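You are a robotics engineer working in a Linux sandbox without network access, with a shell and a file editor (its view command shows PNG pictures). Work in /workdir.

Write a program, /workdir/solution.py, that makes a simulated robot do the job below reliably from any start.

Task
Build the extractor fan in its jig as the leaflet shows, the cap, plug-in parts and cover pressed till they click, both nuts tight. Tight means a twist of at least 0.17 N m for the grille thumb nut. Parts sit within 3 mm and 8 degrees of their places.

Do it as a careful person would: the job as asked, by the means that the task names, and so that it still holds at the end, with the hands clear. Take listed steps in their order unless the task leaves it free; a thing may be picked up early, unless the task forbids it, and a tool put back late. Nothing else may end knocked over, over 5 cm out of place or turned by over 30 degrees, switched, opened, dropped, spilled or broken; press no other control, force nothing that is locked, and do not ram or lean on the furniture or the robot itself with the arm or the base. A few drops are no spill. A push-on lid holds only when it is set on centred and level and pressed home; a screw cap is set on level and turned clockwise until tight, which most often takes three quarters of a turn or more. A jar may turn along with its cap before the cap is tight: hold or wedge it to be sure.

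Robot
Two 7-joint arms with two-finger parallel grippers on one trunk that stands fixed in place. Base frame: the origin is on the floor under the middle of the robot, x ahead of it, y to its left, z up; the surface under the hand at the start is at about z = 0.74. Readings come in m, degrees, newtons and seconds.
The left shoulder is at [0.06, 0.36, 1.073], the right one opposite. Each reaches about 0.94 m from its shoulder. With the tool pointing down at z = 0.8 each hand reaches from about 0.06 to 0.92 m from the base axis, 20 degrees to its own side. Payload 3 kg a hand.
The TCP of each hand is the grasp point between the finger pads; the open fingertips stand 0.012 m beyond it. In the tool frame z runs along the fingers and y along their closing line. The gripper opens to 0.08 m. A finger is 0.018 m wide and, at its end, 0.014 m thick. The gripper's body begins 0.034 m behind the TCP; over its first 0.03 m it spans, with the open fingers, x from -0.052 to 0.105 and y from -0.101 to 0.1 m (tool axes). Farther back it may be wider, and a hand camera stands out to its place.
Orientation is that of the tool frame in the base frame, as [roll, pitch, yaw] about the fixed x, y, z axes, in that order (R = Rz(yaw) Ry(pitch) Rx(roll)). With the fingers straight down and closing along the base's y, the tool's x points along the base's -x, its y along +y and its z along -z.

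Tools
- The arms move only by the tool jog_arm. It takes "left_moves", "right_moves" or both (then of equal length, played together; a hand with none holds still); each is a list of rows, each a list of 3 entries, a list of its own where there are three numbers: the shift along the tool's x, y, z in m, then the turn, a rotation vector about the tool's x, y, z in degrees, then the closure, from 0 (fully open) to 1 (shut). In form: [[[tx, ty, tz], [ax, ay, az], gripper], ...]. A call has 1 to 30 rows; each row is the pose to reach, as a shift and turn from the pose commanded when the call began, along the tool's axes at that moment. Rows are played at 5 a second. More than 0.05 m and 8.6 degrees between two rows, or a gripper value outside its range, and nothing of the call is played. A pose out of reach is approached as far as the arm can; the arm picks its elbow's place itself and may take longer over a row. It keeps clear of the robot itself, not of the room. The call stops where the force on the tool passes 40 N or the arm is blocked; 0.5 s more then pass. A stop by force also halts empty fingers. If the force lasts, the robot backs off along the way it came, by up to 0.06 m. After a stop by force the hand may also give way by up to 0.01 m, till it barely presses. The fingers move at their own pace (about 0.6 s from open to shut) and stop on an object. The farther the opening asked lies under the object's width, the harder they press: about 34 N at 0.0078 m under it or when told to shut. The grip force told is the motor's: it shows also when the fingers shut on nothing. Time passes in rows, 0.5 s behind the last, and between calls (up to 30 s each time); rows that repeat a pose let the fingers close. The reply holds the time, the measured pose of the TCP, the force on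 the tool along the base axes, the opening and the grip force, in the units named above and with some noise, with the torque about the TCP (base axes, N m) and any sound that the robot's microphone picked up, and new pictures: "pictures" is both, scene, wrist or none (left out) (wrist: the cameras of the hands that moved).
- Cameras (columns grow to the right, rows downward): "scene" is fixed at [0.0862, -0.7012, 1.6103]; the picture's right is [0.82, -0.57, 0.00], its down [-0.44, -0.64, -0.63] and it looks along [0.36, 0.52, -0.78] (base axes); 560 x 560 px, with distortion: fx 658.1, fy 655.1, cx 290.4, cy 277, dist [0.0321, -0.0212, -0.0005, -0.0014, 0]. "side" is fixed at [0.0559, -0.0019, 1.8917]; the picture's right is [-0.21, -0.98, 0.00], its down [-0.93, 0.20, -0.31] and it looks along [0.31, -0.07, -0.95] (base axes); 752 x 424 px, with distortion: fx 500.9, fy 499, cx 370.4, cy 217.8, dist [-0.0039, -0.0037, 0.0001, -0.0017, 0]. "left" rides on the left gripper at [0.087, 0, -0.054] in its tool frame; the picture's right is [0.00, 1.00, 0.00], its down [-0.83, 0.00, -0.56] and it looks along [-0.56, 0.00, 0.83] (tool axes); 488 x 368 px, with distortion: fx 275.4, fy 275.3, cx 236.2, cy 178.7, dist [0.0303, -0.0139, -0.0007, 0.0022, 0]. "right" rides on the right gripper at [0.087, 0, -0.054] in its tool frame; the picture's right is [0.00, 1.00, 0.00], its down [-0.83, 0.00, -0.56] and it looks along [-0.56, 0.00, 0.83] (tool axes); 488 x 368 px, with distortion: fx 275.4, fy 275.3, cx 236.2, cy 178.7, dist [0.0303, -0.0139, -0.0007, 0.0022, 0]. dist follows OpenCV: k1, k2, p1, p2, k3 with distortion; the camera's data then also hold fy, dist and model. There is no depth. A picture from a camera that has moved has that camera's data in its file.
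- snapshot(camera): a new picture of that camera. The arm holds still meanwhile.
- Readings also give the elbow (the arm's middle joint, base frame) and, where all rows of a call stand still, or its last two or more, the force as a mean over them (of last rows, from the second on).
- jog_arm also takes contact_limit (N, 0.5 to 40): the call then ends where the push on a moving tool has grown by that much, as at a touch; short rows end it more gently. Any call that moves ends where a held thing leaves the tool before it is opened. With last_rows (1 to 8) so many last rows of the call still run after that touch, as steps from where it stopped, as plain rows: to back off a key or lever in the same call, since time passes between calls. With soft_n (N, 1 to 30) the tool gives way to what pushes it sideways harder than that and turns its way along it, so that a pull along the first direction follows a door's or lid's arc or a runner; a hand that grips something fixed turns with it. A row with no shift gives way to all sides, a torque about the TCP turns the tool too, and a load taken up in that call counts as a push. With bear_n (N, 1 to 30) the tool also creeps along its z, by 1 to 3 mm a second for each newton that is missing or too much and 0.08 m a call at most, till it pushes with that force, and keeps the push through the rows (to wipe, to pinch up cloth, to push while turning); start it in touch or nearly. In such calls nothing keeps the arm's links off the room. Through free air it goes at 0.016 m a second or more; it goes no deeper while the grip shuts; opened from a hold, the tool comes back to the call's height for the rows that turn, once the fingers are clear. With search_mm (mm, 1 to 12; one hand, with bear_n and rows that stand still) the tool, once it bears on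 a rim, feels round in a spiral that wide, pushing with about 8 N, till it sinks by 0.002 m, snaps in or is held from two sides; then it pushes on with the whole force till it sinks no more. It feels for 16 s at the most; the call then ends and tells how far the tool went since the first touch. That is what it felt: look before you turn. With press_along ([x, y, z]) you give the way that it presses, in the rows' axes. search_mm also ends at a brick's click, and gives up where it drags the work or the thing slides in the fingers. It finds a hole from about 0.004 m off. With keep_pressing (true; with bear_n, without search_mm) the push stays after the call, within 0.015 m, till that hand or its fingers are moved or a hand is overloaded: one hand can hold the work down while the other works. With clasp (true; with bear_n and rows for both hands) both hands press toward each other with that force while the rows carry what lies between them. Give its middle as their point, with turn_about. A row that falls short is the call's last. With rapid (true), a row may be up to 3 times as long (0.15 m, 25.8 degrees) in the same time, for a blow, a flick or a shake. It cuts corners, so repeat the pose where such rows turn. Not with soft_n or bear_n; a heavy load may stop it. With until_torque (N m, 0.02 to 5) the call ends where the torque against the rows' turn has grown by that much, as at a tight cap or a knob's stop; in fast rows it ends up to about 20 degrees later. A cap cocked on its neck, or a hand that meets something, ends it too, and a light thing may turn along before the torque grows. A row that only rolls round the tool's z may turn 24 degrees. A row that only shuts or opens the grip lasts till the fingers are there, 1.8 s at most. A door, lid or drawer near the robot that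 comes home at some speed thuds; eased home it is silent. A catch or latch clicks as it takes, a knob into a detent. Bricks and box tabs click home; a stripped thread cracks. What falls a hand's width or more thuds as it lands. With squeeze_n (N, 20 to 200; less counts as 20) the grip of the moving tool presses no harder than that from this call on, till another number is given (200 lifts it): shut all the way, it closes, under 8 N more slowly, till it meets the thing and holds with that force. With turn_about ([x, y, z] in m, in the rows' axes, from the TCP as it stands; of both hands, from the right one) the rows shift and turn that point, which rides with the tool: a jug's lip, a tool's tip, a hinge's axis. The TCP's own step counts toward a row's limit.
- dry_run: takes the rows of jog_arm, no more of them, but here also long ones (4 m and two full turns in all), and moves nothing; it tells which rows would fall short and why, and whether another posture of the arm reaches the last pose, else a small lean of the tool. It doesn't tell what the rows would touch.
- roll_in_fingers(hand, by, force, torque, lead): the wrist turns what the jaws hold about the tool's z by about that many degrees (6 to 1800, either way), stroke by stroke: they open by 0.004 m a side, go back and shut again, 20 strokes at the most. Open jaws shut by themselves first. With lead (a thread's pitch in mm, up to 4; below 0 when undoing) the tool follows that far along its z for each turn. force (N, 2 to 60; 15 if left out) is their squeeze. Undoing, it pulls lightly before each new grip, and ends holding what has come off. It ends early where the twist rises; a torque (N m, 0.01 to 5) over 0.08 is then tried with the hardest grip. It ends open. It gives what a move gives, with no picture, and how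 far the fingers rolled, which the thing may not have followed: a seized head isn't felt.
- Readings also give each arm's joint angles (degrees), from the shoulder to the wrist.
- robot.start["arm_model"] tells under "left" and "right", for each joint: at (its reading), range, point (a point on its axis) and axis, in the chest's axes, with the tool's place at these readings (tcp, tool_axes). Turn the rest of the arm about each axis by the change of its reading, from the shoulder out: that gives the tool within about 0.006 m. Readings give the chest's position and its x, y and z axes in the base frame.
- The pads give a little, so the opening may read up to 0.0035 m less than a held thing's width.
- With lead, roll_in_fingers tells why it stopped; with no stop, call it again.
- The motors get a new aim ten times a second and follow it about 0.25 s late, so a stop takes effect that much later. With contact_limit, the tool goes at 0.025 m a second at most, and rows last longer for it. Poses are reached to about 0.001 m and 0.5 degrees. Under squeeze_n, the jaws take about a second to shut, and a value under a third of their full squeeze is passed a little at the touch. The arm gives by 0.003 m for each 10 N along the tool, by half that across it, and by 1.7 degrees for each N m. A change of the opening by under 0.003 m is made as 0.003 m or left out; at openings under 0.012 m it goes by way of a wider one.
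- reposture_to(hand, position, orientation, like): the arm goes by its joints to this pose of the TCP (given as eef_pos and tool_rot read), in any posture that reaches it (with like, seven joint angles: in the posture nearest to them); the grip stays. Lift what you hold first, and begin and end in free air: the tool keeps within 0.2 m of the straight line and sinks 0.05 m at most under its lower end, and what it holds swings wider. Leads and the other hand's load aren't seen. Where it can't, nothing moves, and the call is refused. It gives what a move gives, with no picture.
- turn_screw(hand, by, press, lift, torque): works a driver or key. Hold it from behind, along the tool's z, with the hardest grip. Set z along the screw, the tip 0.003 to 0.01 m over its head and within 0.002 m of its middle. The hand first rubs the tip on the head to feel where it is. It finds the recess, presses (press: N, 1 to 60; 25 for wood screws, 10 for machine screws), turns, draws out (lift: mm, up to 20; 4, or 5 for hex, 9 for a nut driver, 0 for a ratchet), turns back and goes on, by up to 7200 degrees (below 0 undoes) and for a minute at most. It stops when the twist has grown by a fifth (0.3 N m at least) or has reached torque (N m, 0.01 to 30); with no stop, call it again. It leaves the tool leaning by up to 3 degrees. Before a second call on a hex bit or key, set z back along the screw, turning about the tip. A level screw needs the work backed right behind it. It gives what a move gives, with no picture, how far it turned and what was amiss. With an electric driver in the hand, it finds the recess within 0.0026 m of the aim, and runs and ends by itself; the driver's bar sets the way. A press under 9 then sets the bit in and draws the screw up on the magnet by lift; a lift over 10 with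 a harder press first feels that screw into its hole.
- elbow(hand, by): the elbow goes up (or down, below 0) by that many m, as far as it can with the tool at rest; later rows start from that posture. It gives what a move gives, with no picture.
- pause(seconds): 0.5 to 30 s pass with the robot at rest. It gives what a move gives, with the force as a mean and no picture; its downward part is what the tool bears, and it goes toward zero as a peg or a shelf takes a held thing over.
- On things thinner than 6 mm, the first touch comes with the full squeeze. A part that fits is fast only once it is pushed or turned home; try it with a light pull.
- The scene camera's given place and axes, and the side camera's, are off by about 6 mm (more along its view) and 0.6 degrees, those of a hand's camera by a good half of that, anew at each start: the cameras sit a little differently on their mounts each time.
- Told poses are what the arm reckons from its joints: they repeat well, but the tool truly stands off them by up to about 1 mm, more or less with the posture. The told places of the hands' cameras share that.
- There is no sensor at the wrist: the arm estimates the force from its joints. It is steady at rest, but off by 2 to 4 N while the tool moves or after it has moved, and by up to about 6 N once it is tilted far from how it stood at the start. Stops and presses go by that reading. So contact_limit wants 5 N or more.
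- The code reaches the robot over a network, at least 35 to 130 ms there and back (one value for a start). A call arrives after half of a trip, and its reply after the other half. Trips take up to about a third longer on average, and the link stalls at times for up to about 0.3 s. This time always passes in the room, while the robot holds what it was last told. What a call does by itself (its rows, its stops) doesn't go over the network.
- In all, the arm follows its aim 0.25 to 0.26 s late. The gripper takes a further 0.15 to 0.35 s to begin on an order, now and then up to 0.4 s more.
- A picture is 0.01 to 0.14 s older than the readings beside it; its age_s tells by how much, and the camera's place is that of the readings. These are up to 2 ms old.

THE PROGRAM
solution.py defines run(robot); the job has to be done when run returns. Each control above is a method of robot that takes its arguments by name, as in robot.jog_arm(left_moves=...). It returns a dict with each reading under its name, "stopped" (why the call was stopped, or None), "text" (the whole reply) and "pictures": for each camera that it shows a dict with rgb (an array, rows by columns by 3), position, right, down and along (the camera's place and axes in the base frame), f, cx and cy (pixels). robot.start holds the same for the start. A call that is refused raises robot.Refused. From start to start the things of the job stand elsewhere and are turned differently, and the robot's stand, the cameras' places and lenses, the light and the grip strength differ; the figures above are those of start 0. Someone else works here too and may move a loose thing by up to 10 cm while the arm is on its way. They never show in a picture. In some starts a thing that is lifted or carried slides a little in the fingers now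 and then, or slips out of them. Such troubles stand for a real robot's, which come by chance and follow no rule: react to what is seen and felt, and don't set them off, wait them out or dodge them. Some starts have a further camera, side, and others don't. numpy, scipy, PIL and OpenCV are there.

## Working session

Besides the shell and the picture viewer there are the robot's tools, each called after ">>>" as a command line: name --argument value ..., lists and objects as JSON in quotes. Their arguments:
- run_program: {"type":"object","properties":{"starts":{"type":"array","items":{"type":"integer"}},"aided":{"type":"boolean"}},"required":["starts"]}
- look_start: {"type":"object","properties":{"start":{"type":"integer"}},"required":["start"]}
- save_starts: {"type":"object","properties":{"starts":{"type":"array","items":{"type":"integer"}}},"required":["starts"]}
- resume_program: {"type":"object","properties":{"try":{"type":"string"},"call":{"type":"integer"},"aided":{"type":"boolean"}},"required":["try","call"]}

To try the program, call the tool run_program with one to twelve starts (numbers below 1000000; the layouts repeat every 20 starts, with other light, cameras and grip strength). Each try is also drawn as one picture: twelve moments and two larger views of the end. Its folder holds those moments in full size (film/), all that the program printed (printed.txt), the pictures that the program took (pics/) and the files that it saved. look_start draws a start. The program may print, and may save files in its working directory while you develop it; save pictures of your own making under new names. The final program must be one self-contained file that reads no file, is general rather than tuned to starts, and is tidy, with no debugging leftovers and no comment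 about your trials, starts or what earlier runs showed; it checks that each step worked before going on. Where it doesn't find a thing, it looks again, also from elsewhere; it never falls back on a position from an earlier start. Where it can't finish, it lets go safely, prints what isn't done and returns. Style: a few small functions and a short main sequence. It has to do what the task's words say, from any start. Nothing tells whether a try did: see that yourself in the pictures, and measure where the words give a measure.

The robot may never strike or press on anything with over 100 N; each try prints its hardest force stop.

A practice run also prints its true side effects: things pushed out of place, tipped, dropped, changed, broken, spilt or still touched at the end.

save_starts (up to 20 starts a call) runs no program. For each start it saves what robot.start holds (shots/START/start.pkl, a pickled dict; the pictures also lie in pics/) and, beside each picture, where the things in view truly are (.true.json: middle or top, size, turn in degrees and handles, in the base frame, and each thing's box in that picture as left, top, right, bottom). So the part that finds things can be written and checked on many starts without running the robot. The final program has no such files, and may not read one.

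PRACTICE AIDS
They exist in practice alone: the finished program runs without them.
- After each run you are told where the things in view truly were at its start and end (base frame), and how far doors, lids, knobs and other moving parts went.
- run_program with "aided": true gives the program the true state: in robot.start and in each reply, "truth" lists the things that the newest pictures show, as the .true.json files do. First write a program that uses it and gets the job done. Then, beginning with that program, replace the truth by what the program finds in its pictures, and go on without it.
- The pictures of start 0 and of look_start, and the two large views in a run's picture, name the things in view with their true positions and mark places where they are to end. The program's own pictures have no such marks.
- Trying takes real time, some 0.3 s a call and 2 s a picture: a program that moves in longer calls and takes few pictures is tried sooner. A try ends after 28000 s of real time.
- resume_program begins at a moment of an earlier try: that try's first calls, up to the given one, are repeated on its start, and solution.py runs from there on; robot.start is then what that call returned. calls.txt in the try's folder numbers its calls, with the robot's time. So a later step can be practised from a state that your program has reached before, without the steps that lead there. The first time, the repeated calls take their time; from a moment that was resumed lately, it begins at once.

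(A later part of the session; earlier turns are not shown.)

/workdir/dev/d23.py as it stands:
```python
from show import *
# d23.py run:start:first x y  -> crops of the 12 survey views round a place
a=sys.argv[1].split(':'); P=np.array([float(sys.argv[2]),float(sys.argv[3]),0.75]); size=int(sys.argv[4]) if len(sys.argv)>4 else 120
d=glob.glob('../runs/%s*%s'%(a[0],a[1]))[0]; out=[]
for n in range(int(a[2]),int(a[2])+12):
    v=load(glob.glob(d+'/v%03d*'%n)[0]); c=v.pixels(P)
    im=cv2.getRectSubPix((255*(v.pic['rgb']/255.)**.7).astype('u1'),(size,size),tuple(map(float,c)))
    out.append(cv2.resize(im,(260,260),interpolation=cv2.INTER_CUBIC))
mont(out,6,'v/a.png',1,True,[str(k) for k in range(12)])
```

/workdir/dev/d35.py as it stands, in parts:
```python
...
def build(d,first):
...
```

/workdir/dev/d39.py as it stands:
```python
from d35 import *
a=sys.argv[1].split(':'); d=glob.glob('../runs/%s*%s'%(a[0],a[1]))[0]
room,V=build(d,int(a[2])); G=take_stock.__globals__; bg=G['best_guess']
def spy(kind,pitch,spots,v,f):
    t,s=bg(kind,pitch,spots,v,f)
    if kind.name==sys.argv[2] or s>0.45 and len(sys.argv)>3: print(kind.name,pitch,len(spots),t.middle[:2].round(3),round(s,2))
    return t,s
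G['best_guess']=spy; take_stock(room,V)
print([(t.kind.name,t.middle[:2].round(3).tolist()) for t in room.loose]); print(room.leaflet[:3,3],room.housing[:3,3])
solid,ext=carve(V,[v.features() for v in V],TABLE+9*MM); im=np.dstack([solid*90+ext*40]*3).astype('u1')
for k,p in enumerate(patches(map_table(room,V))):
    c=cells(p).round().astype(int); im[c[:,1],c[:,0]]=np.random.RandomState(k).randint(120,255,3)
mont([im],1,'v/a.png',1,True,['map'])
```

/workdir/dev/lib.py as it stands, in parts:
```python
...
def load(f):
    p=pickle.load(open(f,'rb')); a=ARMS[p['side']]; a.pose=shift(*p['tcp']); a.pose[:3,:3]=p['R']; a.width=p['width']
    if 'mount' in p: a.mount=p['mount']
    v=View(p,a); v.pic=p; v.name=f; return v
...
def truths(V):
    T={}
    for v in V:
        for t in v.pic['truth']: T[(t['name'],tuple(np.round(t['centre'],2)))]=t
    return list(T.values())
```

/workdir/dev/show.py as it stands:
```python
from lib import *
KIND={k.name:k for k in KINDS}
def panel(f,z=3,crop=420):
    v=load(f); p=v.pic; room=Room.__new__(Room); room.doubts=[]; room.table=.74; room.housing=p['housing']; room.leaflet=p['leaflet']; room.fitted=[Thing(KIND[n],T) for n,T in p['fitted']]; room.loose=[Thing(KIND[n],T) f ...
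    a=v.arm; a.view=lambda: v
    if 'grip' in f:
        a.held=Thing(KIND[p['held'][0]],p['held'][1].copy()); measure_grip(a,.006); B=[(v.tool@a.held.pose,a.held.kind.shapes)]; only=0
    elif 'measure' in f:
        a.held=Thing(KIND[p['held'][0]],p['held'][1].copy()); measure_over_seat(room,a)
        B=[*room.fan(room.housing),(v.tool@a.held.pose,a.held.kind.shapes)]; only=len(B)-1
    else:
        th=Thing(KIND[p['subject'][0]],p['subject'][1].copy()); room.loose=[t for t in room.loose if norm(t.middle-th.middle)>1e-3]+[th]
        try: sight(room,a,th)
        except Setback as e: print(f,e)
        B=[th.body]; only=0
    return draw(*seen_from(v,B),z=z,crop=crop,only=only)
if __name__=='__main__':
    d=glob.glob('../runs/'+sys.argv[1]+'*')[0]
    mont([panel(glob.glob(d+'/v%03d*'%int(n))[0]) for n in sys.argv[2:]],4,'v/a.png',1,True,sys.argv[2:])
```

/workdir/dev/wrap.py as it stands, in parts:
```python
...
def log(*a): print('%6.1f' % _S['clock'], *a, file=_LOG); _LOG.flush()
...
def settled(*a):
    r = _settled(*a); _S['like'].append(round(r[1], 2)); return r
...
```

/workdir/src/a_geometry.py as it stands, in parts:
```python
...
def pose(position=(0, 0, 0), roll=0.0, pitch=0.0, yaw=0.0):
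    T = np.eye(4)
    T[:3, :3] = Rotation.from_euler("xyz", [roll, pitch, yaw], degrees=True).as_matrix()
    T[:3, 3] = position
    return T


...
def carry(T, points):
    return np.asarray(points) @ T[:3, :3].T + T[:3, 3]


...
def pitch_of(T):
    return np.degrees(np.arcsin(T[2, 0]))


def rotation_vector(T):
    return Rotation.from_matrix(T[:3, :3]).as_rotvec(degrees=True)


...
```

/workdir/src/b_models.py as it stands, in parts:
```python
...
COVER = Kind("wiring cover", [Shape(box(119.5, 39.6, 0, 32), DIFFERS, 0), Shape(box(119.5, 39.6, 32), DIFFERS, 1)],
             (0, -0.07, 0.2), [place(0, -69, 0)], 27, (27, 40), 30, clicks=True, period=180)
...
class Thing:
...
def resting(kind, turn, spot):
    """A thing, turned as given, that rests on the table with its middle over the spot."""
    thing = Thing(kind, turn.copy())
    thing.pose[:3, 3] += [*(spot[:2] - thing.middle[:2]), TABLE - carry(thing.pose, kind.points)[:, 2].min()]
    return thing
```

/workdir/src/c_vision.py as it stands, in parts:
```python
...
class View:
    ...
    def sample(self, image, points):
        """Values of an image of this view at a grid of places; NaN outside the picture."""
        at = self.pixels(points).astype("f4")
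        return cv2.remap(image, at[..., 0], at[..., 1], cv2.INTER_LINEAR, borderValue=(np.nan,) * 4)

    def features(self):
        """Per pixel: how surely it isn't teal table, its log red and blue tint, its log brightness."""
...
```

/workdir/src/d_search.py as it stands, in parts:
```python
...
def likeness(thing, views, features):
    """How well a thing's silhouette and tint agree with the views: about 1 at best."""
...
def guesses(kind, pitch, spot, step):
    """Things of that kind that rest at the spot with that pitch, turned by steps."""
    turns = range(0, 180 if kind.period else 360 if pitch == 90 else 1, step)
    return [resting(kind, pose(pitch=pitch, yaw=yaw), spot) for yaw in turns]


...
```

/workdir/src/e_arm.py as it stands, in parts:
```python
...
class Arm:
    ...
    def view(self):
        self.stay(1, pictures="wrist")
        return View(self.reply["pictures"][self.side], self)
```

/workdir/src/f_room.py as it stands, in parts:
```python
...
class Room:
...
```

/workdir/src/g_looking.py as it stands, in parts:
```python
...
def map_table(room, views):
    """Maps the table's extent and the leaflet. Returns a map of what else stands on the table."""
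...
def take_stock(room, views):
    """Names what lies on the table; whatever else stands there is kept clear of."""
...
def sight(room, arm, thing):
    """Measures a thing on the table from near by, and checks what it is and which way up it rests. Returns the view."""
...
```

View /workdir/dev/v/a.png

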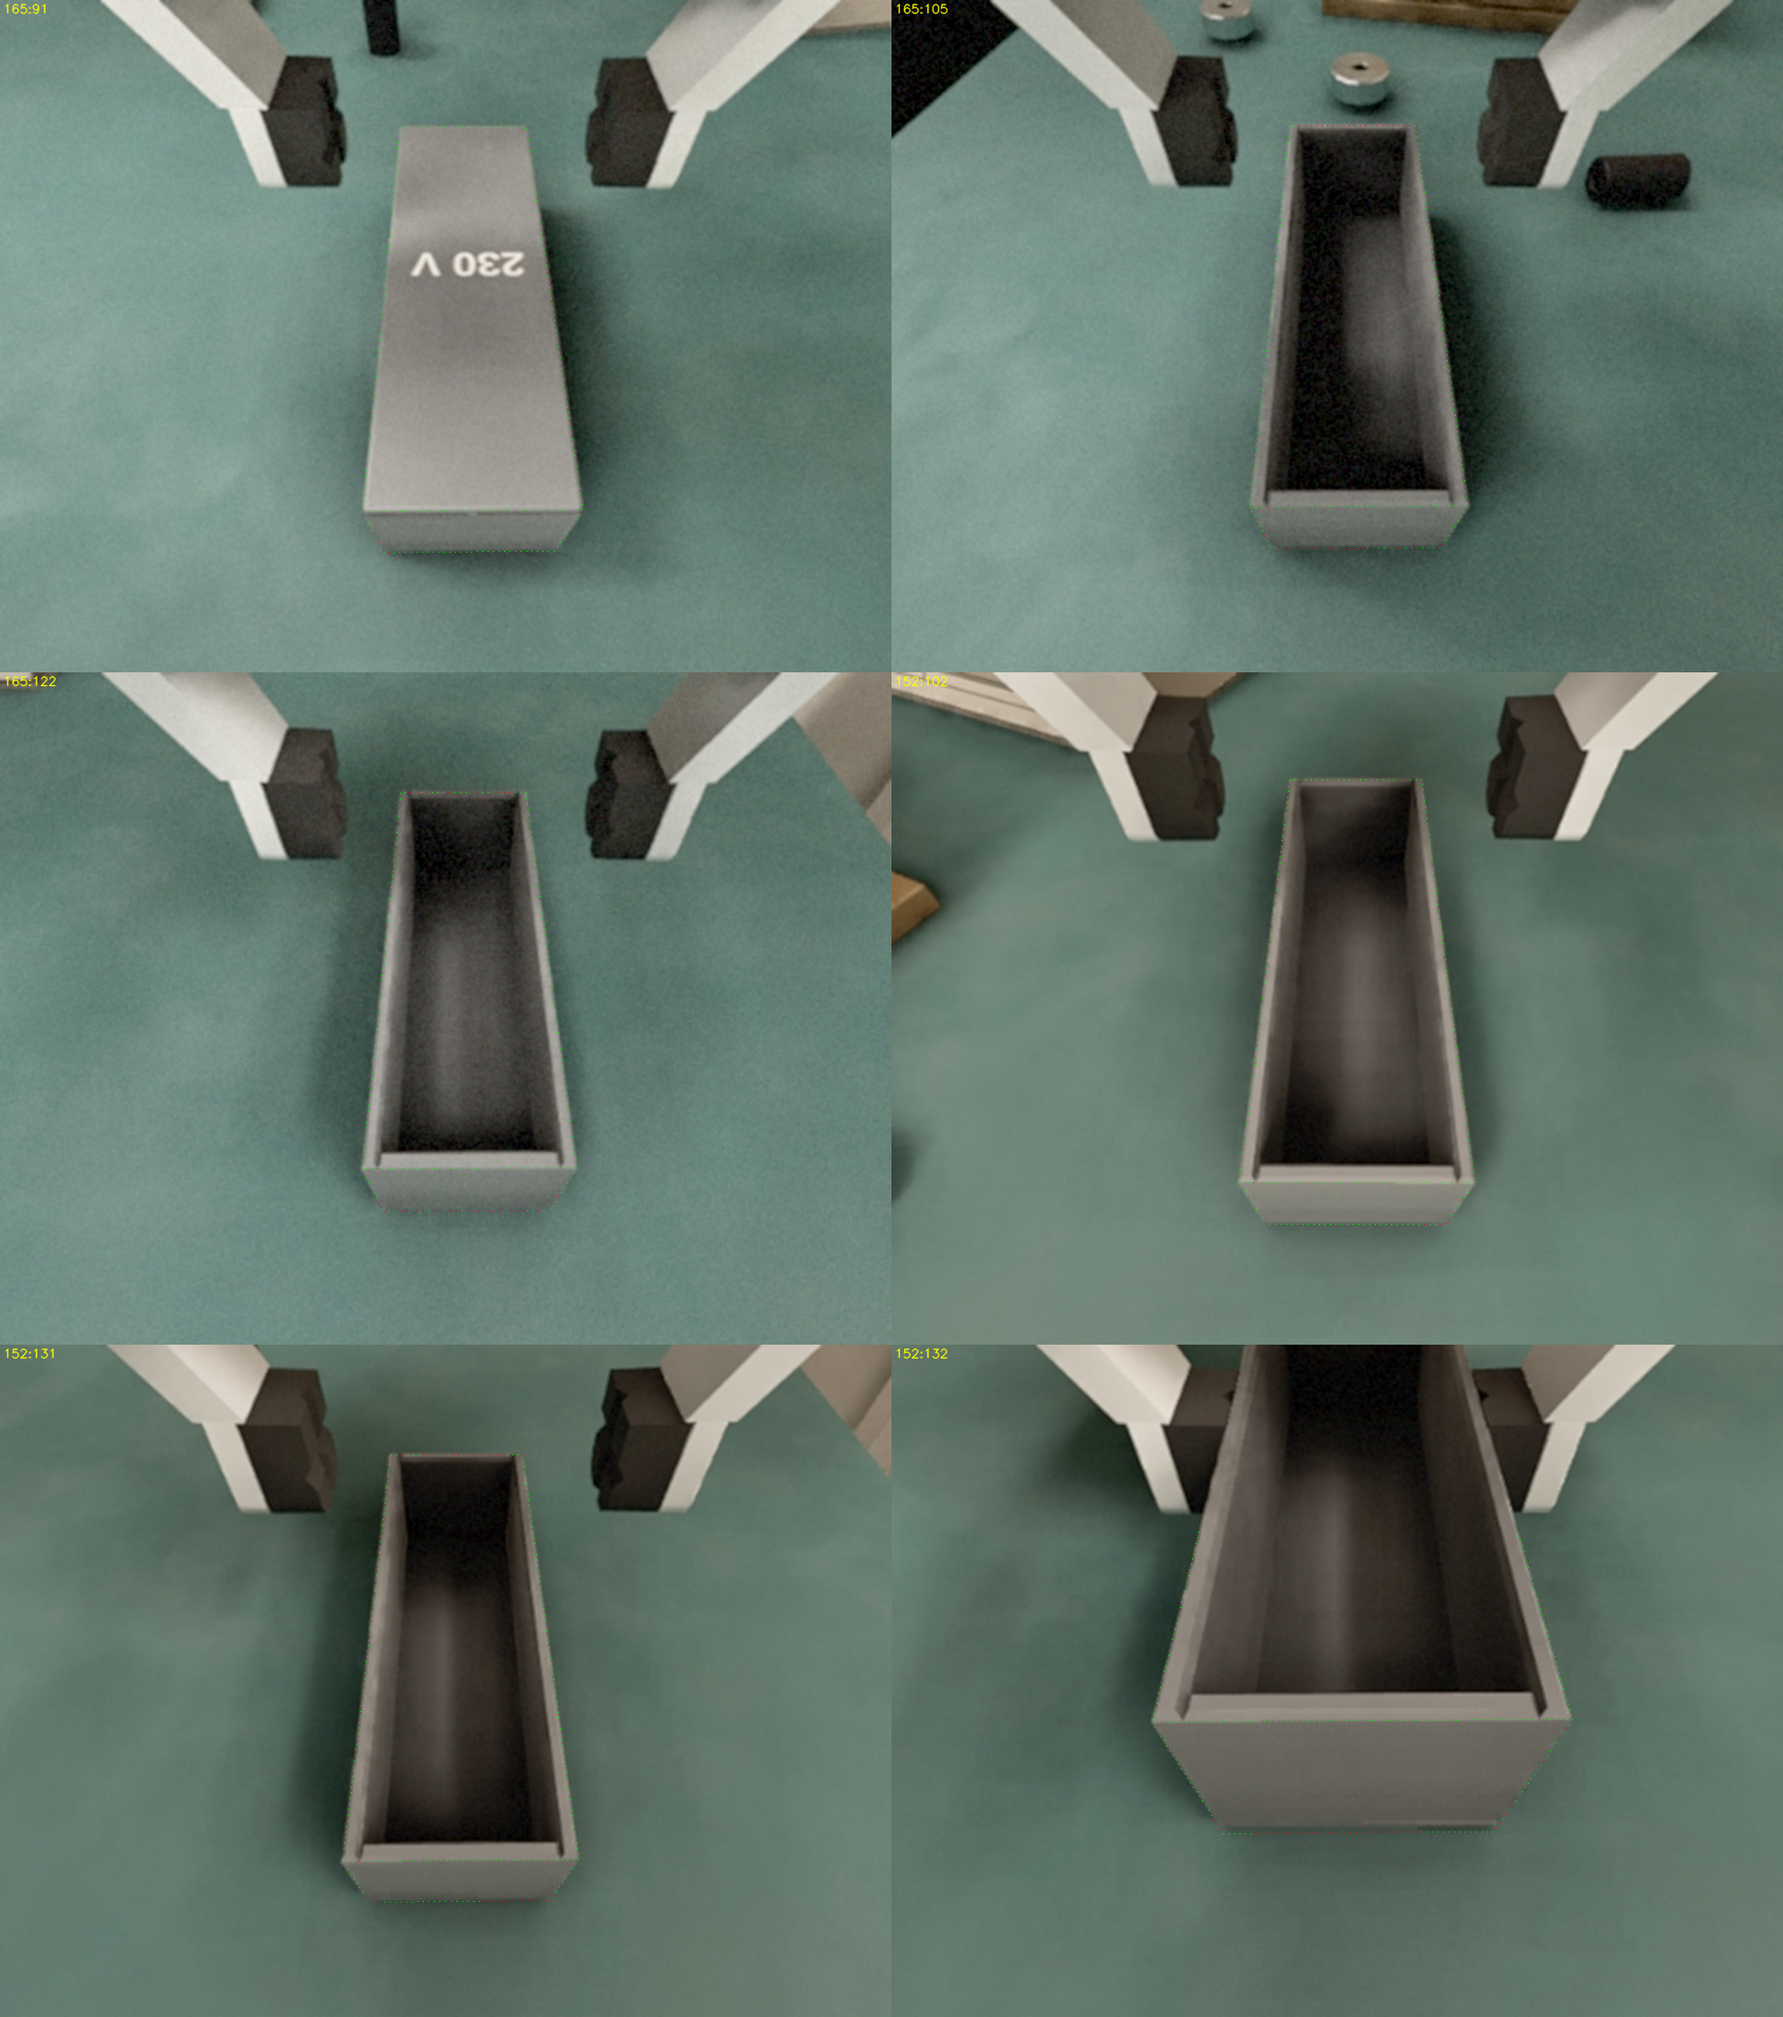

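```bash
cd /workdir/dev && cat > d42.py <<'E'
from show import *
import multiprocessing as mp
cv2.setNumThreads(1)
def let2(view,thing,w):
    a,b,height=thing.kind.size
    x,y=np.meshgrid(np.linspace(-0.3,0.3,24)*min(a,w),np.linspace(-0.33,0.33,24)*min(b,w*1.5))
    face=view.sample(view.image,carry(thing.pose,np.dstack([x,y,0*x+height])))[...,:2].mean(2)
    return 4*(face-face.mean(0)-face.mean(1,keepdims=True)+face.mean()).std()/np.sqrt(face.mean()+40)
def one(f):
    p=pickle.load(open(f,'rb'))
    if p['subject'][0]!='wiring cover': return
    v=load(f); room=Room.__new__(Room); room.doubts=[]; room.housing=p['housing']; room.leaflet=p['leaflet']; room.fitted=[Thing(KIND[n],T) for n,T in p['fitted']]
    a=v.arm; a.view=lambda: v; th=Thing(COVER,p['subject'][1].copy()); th.pose=resting(th.kind,th.pose,th.middle).pose; room.loose=[th]
    try: sight(room,a,th)
    except Setback: return
    c=[t for t in p['truth'] or [] if t['name']=='wiring cover']
    return f[8:25],c[0]['tilt'] if c else 180,round(pitch_of(v.tool)),[round(let2(v,th,w),2) for w in (0.02,0.03)]
if __name__=='__main__':
    fs=[f for a in sys.argv[1:] for f in sorted(glob.glob('../runs/%s*/v*sight.pkl'%a))]
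    with mp.Pool(2) as p: R=[r for r in p.map(one,fs) if r]
    U=sorted([r for r in R if r[1]<20],key=lambda r:r[3][0]); D=sorted([r for r in R if r[1]>20],key=lambda r:-r[3][0])
    print(len(U),*U[:8],U[len(U)//2],sep='\n'); print(len(D),*D[:6],sep='\n')
E
OMP_NUM_THREADS=1 python d42.py 026 027 028 030 031 033; ls ../runs/033_start152 | grep look_over | awk 'NR%12==1' | tr '\n' ' '; OMP_NUM_THREADS=1 python d39.py 033:152:107 "wiring cover"
```

```text
76
('030_start141/v062', 0, 0, [np.float32(3.51), np.float32(3.29)])
('027_start121/v151', 0, 0, [np.float32(3.54), np.float32(3.37)])
('027_start121/v149', 0, -30, [np.float32(3.94), np.float32(3.97)])
('030_start140/v074', 0, 0, [np.float32(4.28), np.float32(4.05)])
('030_start141/v060', 0, -30, [np.float32(4.77), np.float32(4.85)])
('033_start161/v060', 0, -30, [np.float32(4.89), np.float32(4.88)])
('030_start147/v102', 0, 0, [np.float32(4.99), np.float32(4.77)])
('030_start138/v056', 0, 0, [np.float32(5.21), np.float32(4.86)])
('030_start136/v063', 0, 0, [np.float32(6.92), np.float32(6.63)])
17
('033_start152/v148', 180, 0, [np.float32(1.29), np.float32(1.75)])
('033_start152/v179', 180, 0, [np.float32(1.23), np.float32(1.78)])
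('033_start165/v156', 180, 0, [np.float32(1.21), np.float32(1.69)])
('033_start152/v131', 180, 0, [np.float32(1.2), np.float32(1.75)])
('033_start165/v204', 180, 0, [np.float32(1.16), np.float32(1.58)])
('033_start165/v221', 180, 0, [np.float32(1.12), np.float32(1.65)])
v001_look_over.pkl v041_look_over.pkl v090_look_over.pkl v107_look_over.pkl v119_look_over.pkl v136_look_over.pkl v153_look_over.pkl v167_look_over.pkl v184_look_over.pkl v201_look_over.pkl v218_look_over.pkl wiring cover 0 1 [0.63 0.24] 0.32
wiring cover 0 1 [ 0.48 -0.54] 0.24
wiring cover 0 88 [ 0.48 -0.54] 0.24
[('grille', [0.619, 0.243]), ('thumb nut', [0.436, -0.386]), ('thumb nut', [0.552, -0.218]), ('spacer', [0.477, -0.303]), ('spacer', [0.633, -0.452])]
[0.73 0.05 0.74] [ 0.54 -0.05  0.81]
```

```bash
cd /workdir/dev && cat > d42.py <<'E'
from show import *
import multiprocessing as mp,re
cv2.setNumThreads(1)
def let2(view,thing,s):
    a,b,height=thing.kind.size
    x,y=np.meshgrid(np.linspace(-0.3,0.3,24)*min(a,.02),np.linspace(-0.33,0.33,24)*b)
    face=view.sample(view.image,carry(thing.pose,np.dstack([x,y,0*x+height])))[...,:2].mean(2)
    fine=face-cv2.GaussianBlur(face,(0,0),s) if s else face
    return 4*(fine-fine.mean(0)-fine.mean(1,keepdims=True)+fine.mean()).std()/np.sqrt(face.mean()+40)
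def one(a):
    f,L=a; p=pickle.load(open(f,'rb')); k=KIND[p['subject'][0]]
    if not (k is COVER or L is not None): return
    v=load(f); room=Room.__new__(Room); room.doubts=[]; room.housing=p['housing']; room.leaflet=p['leaflet']; room.fitted=[Thing(KIND[n],T) for n,T in p['fitted']]
    a=v.arm; a.view=lambda: v; th=Thing(k,p['subject'][1].copy()); th.pose=resting(th.kind,th.pose,th.middle).pose; room.loose=[th]; P=th.pose.copy()
    try: sight(room,a,th)
    except Setback: return
    if norm(rotation_vector(P@inv(th.pose)))>15: return
    c=[t for t in p['truth'] or [] if t['name']=='wiring cover']
    has=(c and c[0]['tilt']<20) if k is COVER else L>1
    return k.name,bool(has),[float(let2(v,th,s)) for s in (0,4,2.5,1.5)]
if __name__=='__main__':
    J=[]
    for a in sys.argv[1:]:
        for d in sorted(glob.glob('../runs/%s_start*'%a)):
            L={m[0]:float(m[1]) for m in re.findall(r'LETTER (v\d+) .* (\S+)\n',open(d+'/log.txt').read())}
            J+=[(f,L.get(f.split('/')[-1][:4])) for f in sorted(glob.glob(d+'/v*sight.pkl'))]
    with mp.Pool(2) as p: R=[r for r in p.map(one,J) if r]
    for n in sorted({r[0] for r in R}):
        U=np.array([r[2] for r in R if r[0]==n and r[1]]); D=np.array([r[2] for r in R if r[0]==n and not r[1]])
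        print(n,len(U),'min lettered',U.min(0),len(D),'max blank',D.max(0))
E
OMP_NUM_THREADS=1 python d42.py 027 030 031 033; cat > d43.py <<'E'
from d35 import *
G=take_stock.__globals__; tm=G['tint_miss']
for arg in sys.argv[1:]:
    a=arg.split(':'); d=glob.glob('../runs/%s*%s'%(a[0],a[1]))[0]
    room,V=build(d,int(a[2])); map_table(room,V); F=[room.features(v) for v in V]
    c=[t for t in truths(V) if t['name']=='wiring cover'][0]
    th,s=max((settled(g,V,F) for g in guesses(COVER,0,np.array(c['centre']),30)),key=lambda r:r[1])
    def spy(*a): r=tm(*a); print(arg,'tilt',c['tilt'],'like %.2f'%s,'colour',a[0],'light %.2f miss %.2f'%(a[1],r)); return r
    G['tint_miss']=spy; likeness(th,V,F); G['tint_miss']=tm
E
OMP_NUM_THREADS=1 python d43.py 033:152:41 033:152:90 033:152:107 033:152:119 033:152:136 033:165:93 033:165:110 033:165:127;  OMP_NUM_THREADS=1 python d23.py 033:152:107 0.48 -0.54 130
```

```text
damp sensor 96 min lettered [1.15 1.1  1.   0.72] 23 max blank [0.61 0.57 0.49 0.38]
terminal block 89 min lettered [3.04 2.7  2.28 1.65] 54 max blank [0.67 0.64 0.6  0.5 ]
timer module 95 min lettered [2.3  2.17 2.01 1.66] 60 max blank [0.68 0.63 0.57 0.46]
wiring cover 66 min lettered [3.7  3.65 3.51 3.04] 17 max blank [1.36 0.94 0.75 0.57]
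033:152:41 tilt 0 like 0.81 colour [ 0.1  -0.11] light 0.26 miss 0.00
033:152:90 tilt 180 like 0.62 colour [ 0.07 -0.12] light -0.80 miss 0.18
033:152:107 tilt 180 like 0.24 colour [ 0.11 -0.14] light -1.46 miss 0.38
033:152:119 tilt 180 like 0.35 colour [ 0.08 -0.14] light -1.35 miss 0.34Traceback (most recent call last):
  File "/workdir/dev/d43.py", line 6, in <module>
    c=[t for t in truths(V) if t['name']=='wiring cover'][0]
      ~~~~~~~~~~~~~~~~~~~~~~~~~~~~~~~~~~~~~~~~~~~~~~~~~~~^^^
IndexError: list index out of range
```

View /workdir/dev/v/a.png

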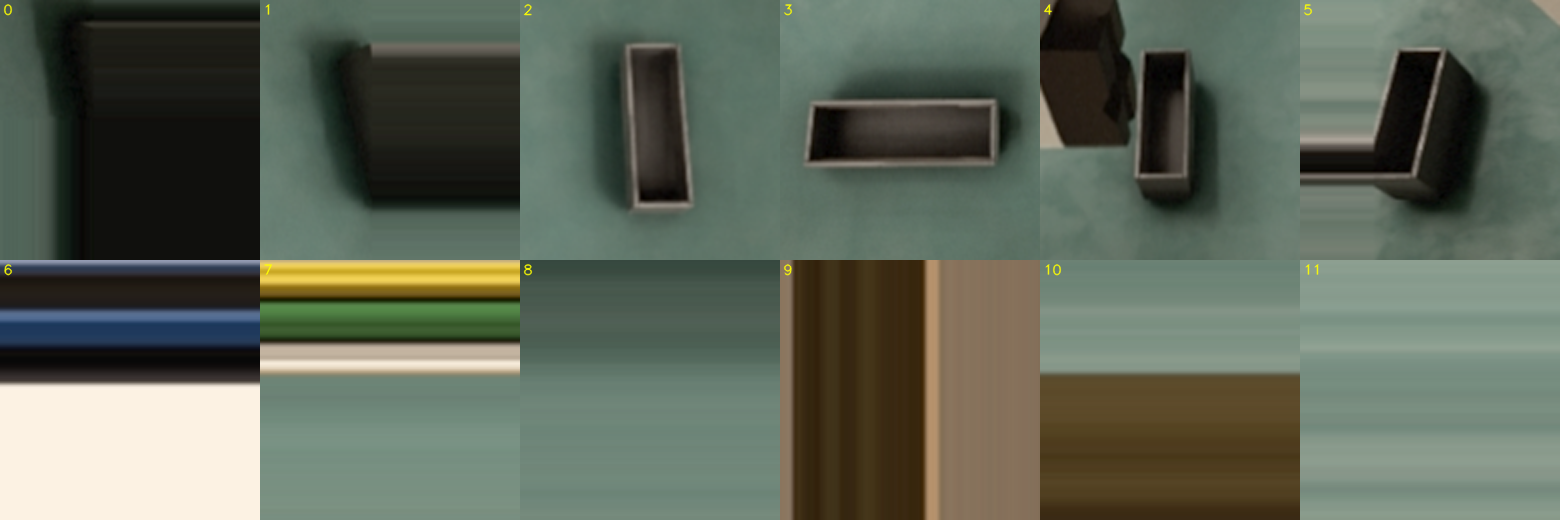

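```bash
cd /workdir && wc -l src/* && cat build.sh && cat src/a_geometry.py src/b_models.py
```

```text
  115 src/a_geometry.py
  153 src/b_models.py
  171 src/c_vision.py
  169 src/d_search.py
  180 src/e_arm.py
  125 src/f_room.py
  122 src/g_looking.py
  220 src/h_handling.py
  123 src/i_fitting.py
 1378 total
#!/bin/sh
cd /workdir
if [ "$1" = dev ]; then cat src/[a-y]_*.py dev/wrap.py $2 > solution.py; else cat src/[a-y]_*.py > solution.py; fi
python -c "import ast;ast.parse(open('solution.py').read())" && wc -l solution.py
"""Builds the extractor fan in its jig, in the order of the leaflet.

The hand cameras find the housing and the parts by fitting the outlines of simple models to
their pictures. The hands move over a height map of what was found, and each part is measured
in the fingers, set in, pressed or screwed home and then gauged.
"""
from collections import namedtuple
from contextlib import suppress
from copy import copy
from dataclasses import dataclass
from functools import cached_property, lru_cache
from itertools import cycle, product, takewhile

import cv2
import numpy as np
from numpy.linalg import inv, norm
from scipy.optimize import linear_sum_assignment, minimize
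from scipy.spatial.transform import Rotation

MM = 0.001
TABLE = 0.74


class Setback(Exception):
    """A step went wrong in a way that looking again and retrying may mend."""


class Stuck(Exception):
    """The job cannot go on."""


# ---------------------------------------------------------------- poses and shapes

def pose(position=(0, 0, 0), roll=0.0, pitch=0.0, yaw=0.0):
    T = np.eye(4)
    T[:3, :3] = Rotation.from_euler("xyz", [roll, pitch, yaw], degrees=True).as_matrix()
    T[:3, 3] = position
    return T


def shift(x=0.0, y=0.0, z=0.0):
    return pose((x, y, z))


def tool(position=(0, 0, 0), yaw=0.0, pitch=0.0):
    """A hand that points down, with its camera looking toward yaw. Pitch raises the camera."""
    return pose(position, 0, pitch + 180, yaw)


def nudged(T, x):
    """T shifted by x[:3] and turned about its origin by x[3:] (degrees), in the outer axes."""
    T = T.copy()
    T[:3, :3] = Rotation.from_rotvec(x[3:6], degrees=True).as_matrix() @ T[:3, :3]
    T[:3, 3] += x[:3]
    return T


def raised(T, height):
    return shift(z=max(height - T[2, 3], 0)) @ T


def carry(T, points):
    return np.asarray(points) @ T[:3, :3].T + T[:3, 3]


def heading(v):
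    return np.degrees(np.arctan2(v[1], v[0]))


def yaw_of(T):
    """The yaw of a hand's pose."""
    return heading(T[:, 1]) - 90


def pitch_of(T):
    return np.degrees(np.arcsin(T[2, 0]))


def rotation_vector(T):
    return Rotation.from_matrix(T[:3, :3]).as_rotvec(degrees=True)


def alike(A, B):
    return norm((A - B)[:3, 3]) < 8 * MM and norm(rotation_vector(A @ inv(B))) < 10


def wrap(angle, period=360):
    return (angle + period / 2) % period - period / 2


def cylinder(r, *heights, x=0, y=0):
    """Corner points in metres, from sizes in millimetres; one height gives a flat disc."""
    a = np.linspace(0, 2 * np.pi, 24 if r < 15 else 60, endpoint=False)
    return MM * np.array([(x + r * c, y + r * s, z) for z in heights for c, s in zip(np.cos(a), np.sin(a))])


def box(a, b, *heights, x=0, y=0):
    return MM * np.array([(x + i * a / 2, y + j * b / 2, z) for z in heights for i in (-1, 1) for j in (-1, 1)])


def lattice(x0, x1, y0, y1, *heights):
    """Points that fill rectangles at those heights, 8 mm apart at most."""
    xs, ys = (np.linspace(a, b, int(abs(b - a) / 8) + 2) for a, b in ((x0, x1), (y0, y1)))
    return MM * np.array(list(product(xs, ys, heights)))


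# A convex piece of a model. Its outline is lighter or darker inside than outside (tone), or just
# differs, or is not looked for. It hides the outlines of pieces on its own or a lower layer.
# A flat piece shows only from the side that it faces.
Shape = namedtuple("Shape", "points tone layer facing", defaults=[1])
LIGHT, DARK, DIFFERS, UNSEEN = 1, -1, 0, None


def unseen(shapes):
    return [shape._replace(tone=UNSEEN) for shape in shapes]


# ---------------------------------------------------------------- the fan, the leaflet and the hand

@dataclass(eq=False)
class Kind:
    """A kind of part, modelled as fitted, with its foot at the origin. Lengths are in millimetres."""
    name: str
    shapes: list
    tint: tuple          # log red and blue over green, and log brightness over the table's; or several such
    seats: list          # its foot's places in the housing's frame
    entry: float         # how far over its seat it may first touch
    grip: tuple          # the TCP's height over its foot, and its width there
    push: float          # newtons with which it is pressed home
    clicks: bool = False
    bore: float = 0      # the fingertips straddle so much when they press on its top
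    period: float = 0    # the turn in degrees after which it is the same again; 0 if round
    spins: tuple = (0, 180)  # yaws of the hand over the seat that leave the fingers room
    rests: tuple = (0,)  # pitches at which it can rest on the table, the most usual first
    lettered: bool = False

    @cached_property
    def points(self):
        return np.concatenate([np.zeros((1, 3)), *(shape.points for shape in self.shapes)])

    @cached_property
    def size(self):
        return np.ptp(self.points, axis=0)

    @property
    def ways(self):
        """Turns about its x after which it looks the same but for its lettering."""
        return list(range(0, 360, 90 if self.size[1] > 0.02 else 180)) if self.lettered else [0]


def place(x, y, z, yaw=0):
    return pose(MM * np.array([x, y, z]), yaw=yaw)


def plug_in(name, depth, width, tint, x):
    core = box(depth - 1.8, width - 1.8, 0, 24)
    shapes = [Shape(np.r_[box(depth, width, 0.9, 23.1), core], DIFFERS, 0), Shape(box(depth, width, 23.1), DIFFERS, 1), Shape(core[4:], DIFFERS, 1)]
    return Kind(name, shapes, tint, [place(x, -69, 0)], 6.5, (24, width), 30,
                clicks=True, period=90 if depth == width else 180, rests=(90, 0), lettered=True)


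# The housing's frame lies in the middle of its plate, with the row of sockets along x at -y.
PLATE = 73 * MM
STUDS = [(49, -24), (-49, 74)]
HOUSING = [Shape(box(144, 200, 7), LIGHT, 0),
           Shape(cylinder(47.85, 0, y=25), DARK, 1),
           Shape(cylinder(12.3, 0, 9.3, x=14.1, y=-69), DARK, 1),
           *[Shape(box(a + 6.6, b + 6.6, 0, 6.5, x=x, y=-69), DARK, 1) for a, b, x in ((16, 24, -45), (16, 16, -16), (14, 26, 45.1))],
           *[Shape(cylinder(3, 0, 50, x=x, y=y), DIFFERS, 2) for x, y in STUDS]]
STUD_TIPS = [Shape(cylinder(3, 38, 50, x=x, y=y), DIFFERS, 0) for x, y in STUDS]
JIG = [Shape(points, UNSEEN, -1) for points in (box(180, 238, -73, -63), box(170, 92, -73, 7), box(102, 228, -73, 7), box(146, 202, -73, 7))]
LEAFLET = [Shape(box(6, 420, 0, 8.25 * (k + 1), x=6 * k + 3), UNSEEN, 0) for k in range(32)]

MOTOR = Kind("motor", [Shape(cylinder(19.8, 1, 35.5), DIFFERS, 0), Shape(cylinder(20.1, 36), DIFFERS, 1), Shape(cylinder(3, 36, 70), DIFFERS, 2)],
             (0.03, -0.12, -0.25), [place(0, 25, -51)], 17, (60, 6), 12, rests=(0, 90))
IMPELLER = Kind("impeller", [Shape(cylinder(43, 2, 15), UNSEEN, 0), Shape(cylinder(14.8, 24.6), DIFFERS, 1), Shape(cylinder(3.3, 25.2), DARK, 2)],
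                (-0.6, 0.48, -0.5), [place(0, 25, -15.5)], 34.5, (29.5, 28), 30, bore=9)
CAP = Kind("shaft cap", [Shape(np.r_[cylinder(9.6, 0), cylinder(9.9, 9.3), cylinder(8.4, 12.3), cylinder(5, 14)], DARK, 0),
                         Shape(cylinder(9.6, 0), DIFFERS, 1, -1), Shape(cylinder(4, 0), DARK, 2, -1)],
           (-0.04, -0.18, -1.7), [place(0, 25, 10)], 9, (15, 19), 30, clicks=True, rests=(0, 90, 180))
SENSOR = plug_in("damp sensor", 16, 16, (0.14, -1.15, 0.6), -16)
TIMER = plug_in("timer module", 16, 24, (-0.7, -0.76, 0), -45)
TERMINAL = plug_in("terminal block", 14, 26, (0.72, -0.76, 0.1), 45.1)
CAPACITOR = Kind("capacitor", [Shape(np.r_[cylinder(9, 1.2, 25.4), cylinder(7.8, 0, 26.6)], DIFFERS, 0), Shape(cylinder(7.2, 27.4), LIGHT, 1)],
                 ((0.08, 0.14, -0.45), (0.36, 0.55, -1)), [place(13.9, -69, 0)], 9.3, (27, 17), 30, rests=(0, 90, 180))
COVER = Kind("wiring cover", [Shape(box(119.5, 39.6, 0, 32), DIFFERS, 0), Shape(box(119.5, 39.6, 32), DIFFERS, 1)],
             (0, -0.07, 0.2), [place(0, -69, 0)], 27, (27, 40), 30, clicks=True, period=180)
SPACER = Kind("spacer", [Shape(cylinder(7.7, 0, 30), DARK, 0)],
              (-0.08, -0.15, -1.9), [place(x, y, 0) for x, y in STUDS], 50, (33, 14.5), 8, bore=8, spins=(90, -90), rests=(0, 90))
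EARS = (69.3, -69.3)
GRILLE = Kind("grille", [Shape(cylinder(55, 0, 4.9), DIFFERS, 0), Shape(cylinder(50.3, 4.9), DARK, 1), Shape(cylinder(45.5, 4.9), LIGHT, 2),
                         Shape(box(130, 12, 4.9), LIGHT, 0), Shape(box(100, 3.6, 4.9), LIGHT, 3),
                         Shape(cylinder(17, 4.9, 17.2), UNSEEN, 4), Shape(cylinder(17, 17.2), DIFFERS, 5), Shape(cylinder(15, 18), UNSEEN, -1),
                         *[Shape(cylinder(r, 4.9, x=x), tone, layer) for x in EARS for r, tone, layer in ((8.9, LIGHT, 0), (3.6, DARK, 1))]],
              (0.07, -0.11, 0.55), [place(0, 25, 30, yaw=-45)], 20, (19.5, 33), 8, period=180, spins=(0, 180, 30, -30, 150, 210))
NUT = Kind("thumb nut", [Shape(np.r_[cylinder(6.8, 0), cylinder(12.1, 4.5, 13)], DIFFERS, 0), Shape(cylinder(12.2, 13.4), DIFFERS, 1),
                         Shape(cylinder(3.4, 14), DARK, 2), Shape(cylinder(12.2, 5), DIFFERS, 1, -1),
                         Shape(cylinder(6.9, 0.2), DIFFERS, 2, -1), Shape(cylinder(3.1, 0.2), DARK, 3, -1)],
           (0.04, -0.15, 0.35), [place(x, y, 35) for x, y in STUDS], 15, (15.5, 24), 6, bore=9, spins=(90, -90), rests=(0, 90, 180))
KINDS = [MOTOR, IMPELLER, CAP, SENSOR, TIMER, TERMINAL, CAPACITOR, COVER, SPACER, GRILLE, NUT]
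LOOKALIKES = {CAP: [SPACER], SPACER: [CAP]}
STEPS = [(kind, seat) for kind in KINDS for seat in kind.seats]


def fingers(width):
    """What the fingers hide from their camera, in the tool's frame."""
    half = width / MM / 2
    return [Shape(points, UNSEEN, 0) for s in (1, -1) for points in (
        box(19, 16, -9, 12.5, y=s * (half + 7.5)), np.r_[box(19, 10, -5, y=s * (half + 11)), box(24, 22, -26, -45, y=s * (half + 17))])]


LENS = MM * np.array([87, 0, -54])
GRIPPER = np.concatenate([lattice(-20, 20, -101, 101, -35), lattice(-26, 26, -101, 101, -55), lattice(-32, 32, -101, 101, -80, -115),
                          lattice(-53, -30, -16, 16, -49, -67, -85), lattice(75, 101, -13, 13, -51), lattice(25, 114, -13, 13, -74, -95),
                          cylinder(50, -115), cylinder(65, -160, -200, -240, -280), cylinder(30, -115, -160, y=62)])
WRIST = np.array([p for p in lattice(0, 155, -155, 155, -165) if norm(p[:2]) < 0.155])  # its underside, with x toward the shoulder


@lru_cache
def hand_points(width):
    """The bulk of the hand at that opening, in the tool's frame."""
    half = width / MM / 2
    finger = np.r_[lattice(-9, 9, half, half + 14, 12, -8), lattice(-11, 11, half + 8, half + 26, -25)]
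    return np.r_[GRIPPER, finger, finger * [1, -1, 1]]


@dataclass(eq=False)
class Thing:
    kind: Kind
    pose: np.ndarray

    @property
    def body(self):
        return self.pose, self.kind.shapes

    @property
    def middle(self):
        return carry(self.pose, [0, 0, self.kind.size[2] / 2])

    @property
    def upright(self):
        return self.pose[2, 2] > 0.9

    @property
    def inverted(self):
        return bool(self.pose[2, 2] < -0.9)

    @property
    def directed(self):
        """False if a turn on the spot makes no difference."""
        return bool(self.kind.period or abs(self.pose[2, 2]) < 0.9)


def moved(thing, x):
    """The thing shifted by x[:3] and turned about its middle by x[3:]."""
    return Thing(thing.kind, nudged(shift(*thing.middle), x) @ shift(*-thing.middle) @ thing.pose)


def rolled(thing, angle):
    """The thing turned about its middle, round its own x."""
    return moved(thing, np.r_[0, 0, 0, angle * thing.pose[:3, 0]])


def resting(kind, turn, spot):
    """A thing, turned as given, that rests on the table with its middle over the spot."""
    thing = Thing(kind, turn.copy())
    thing.pose[:3, 3] += [*(spot[:2] - thing.middle[:2]), TABLE - carry(thing.pose, kind.points)[:, 2].min()]
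    return thing
```

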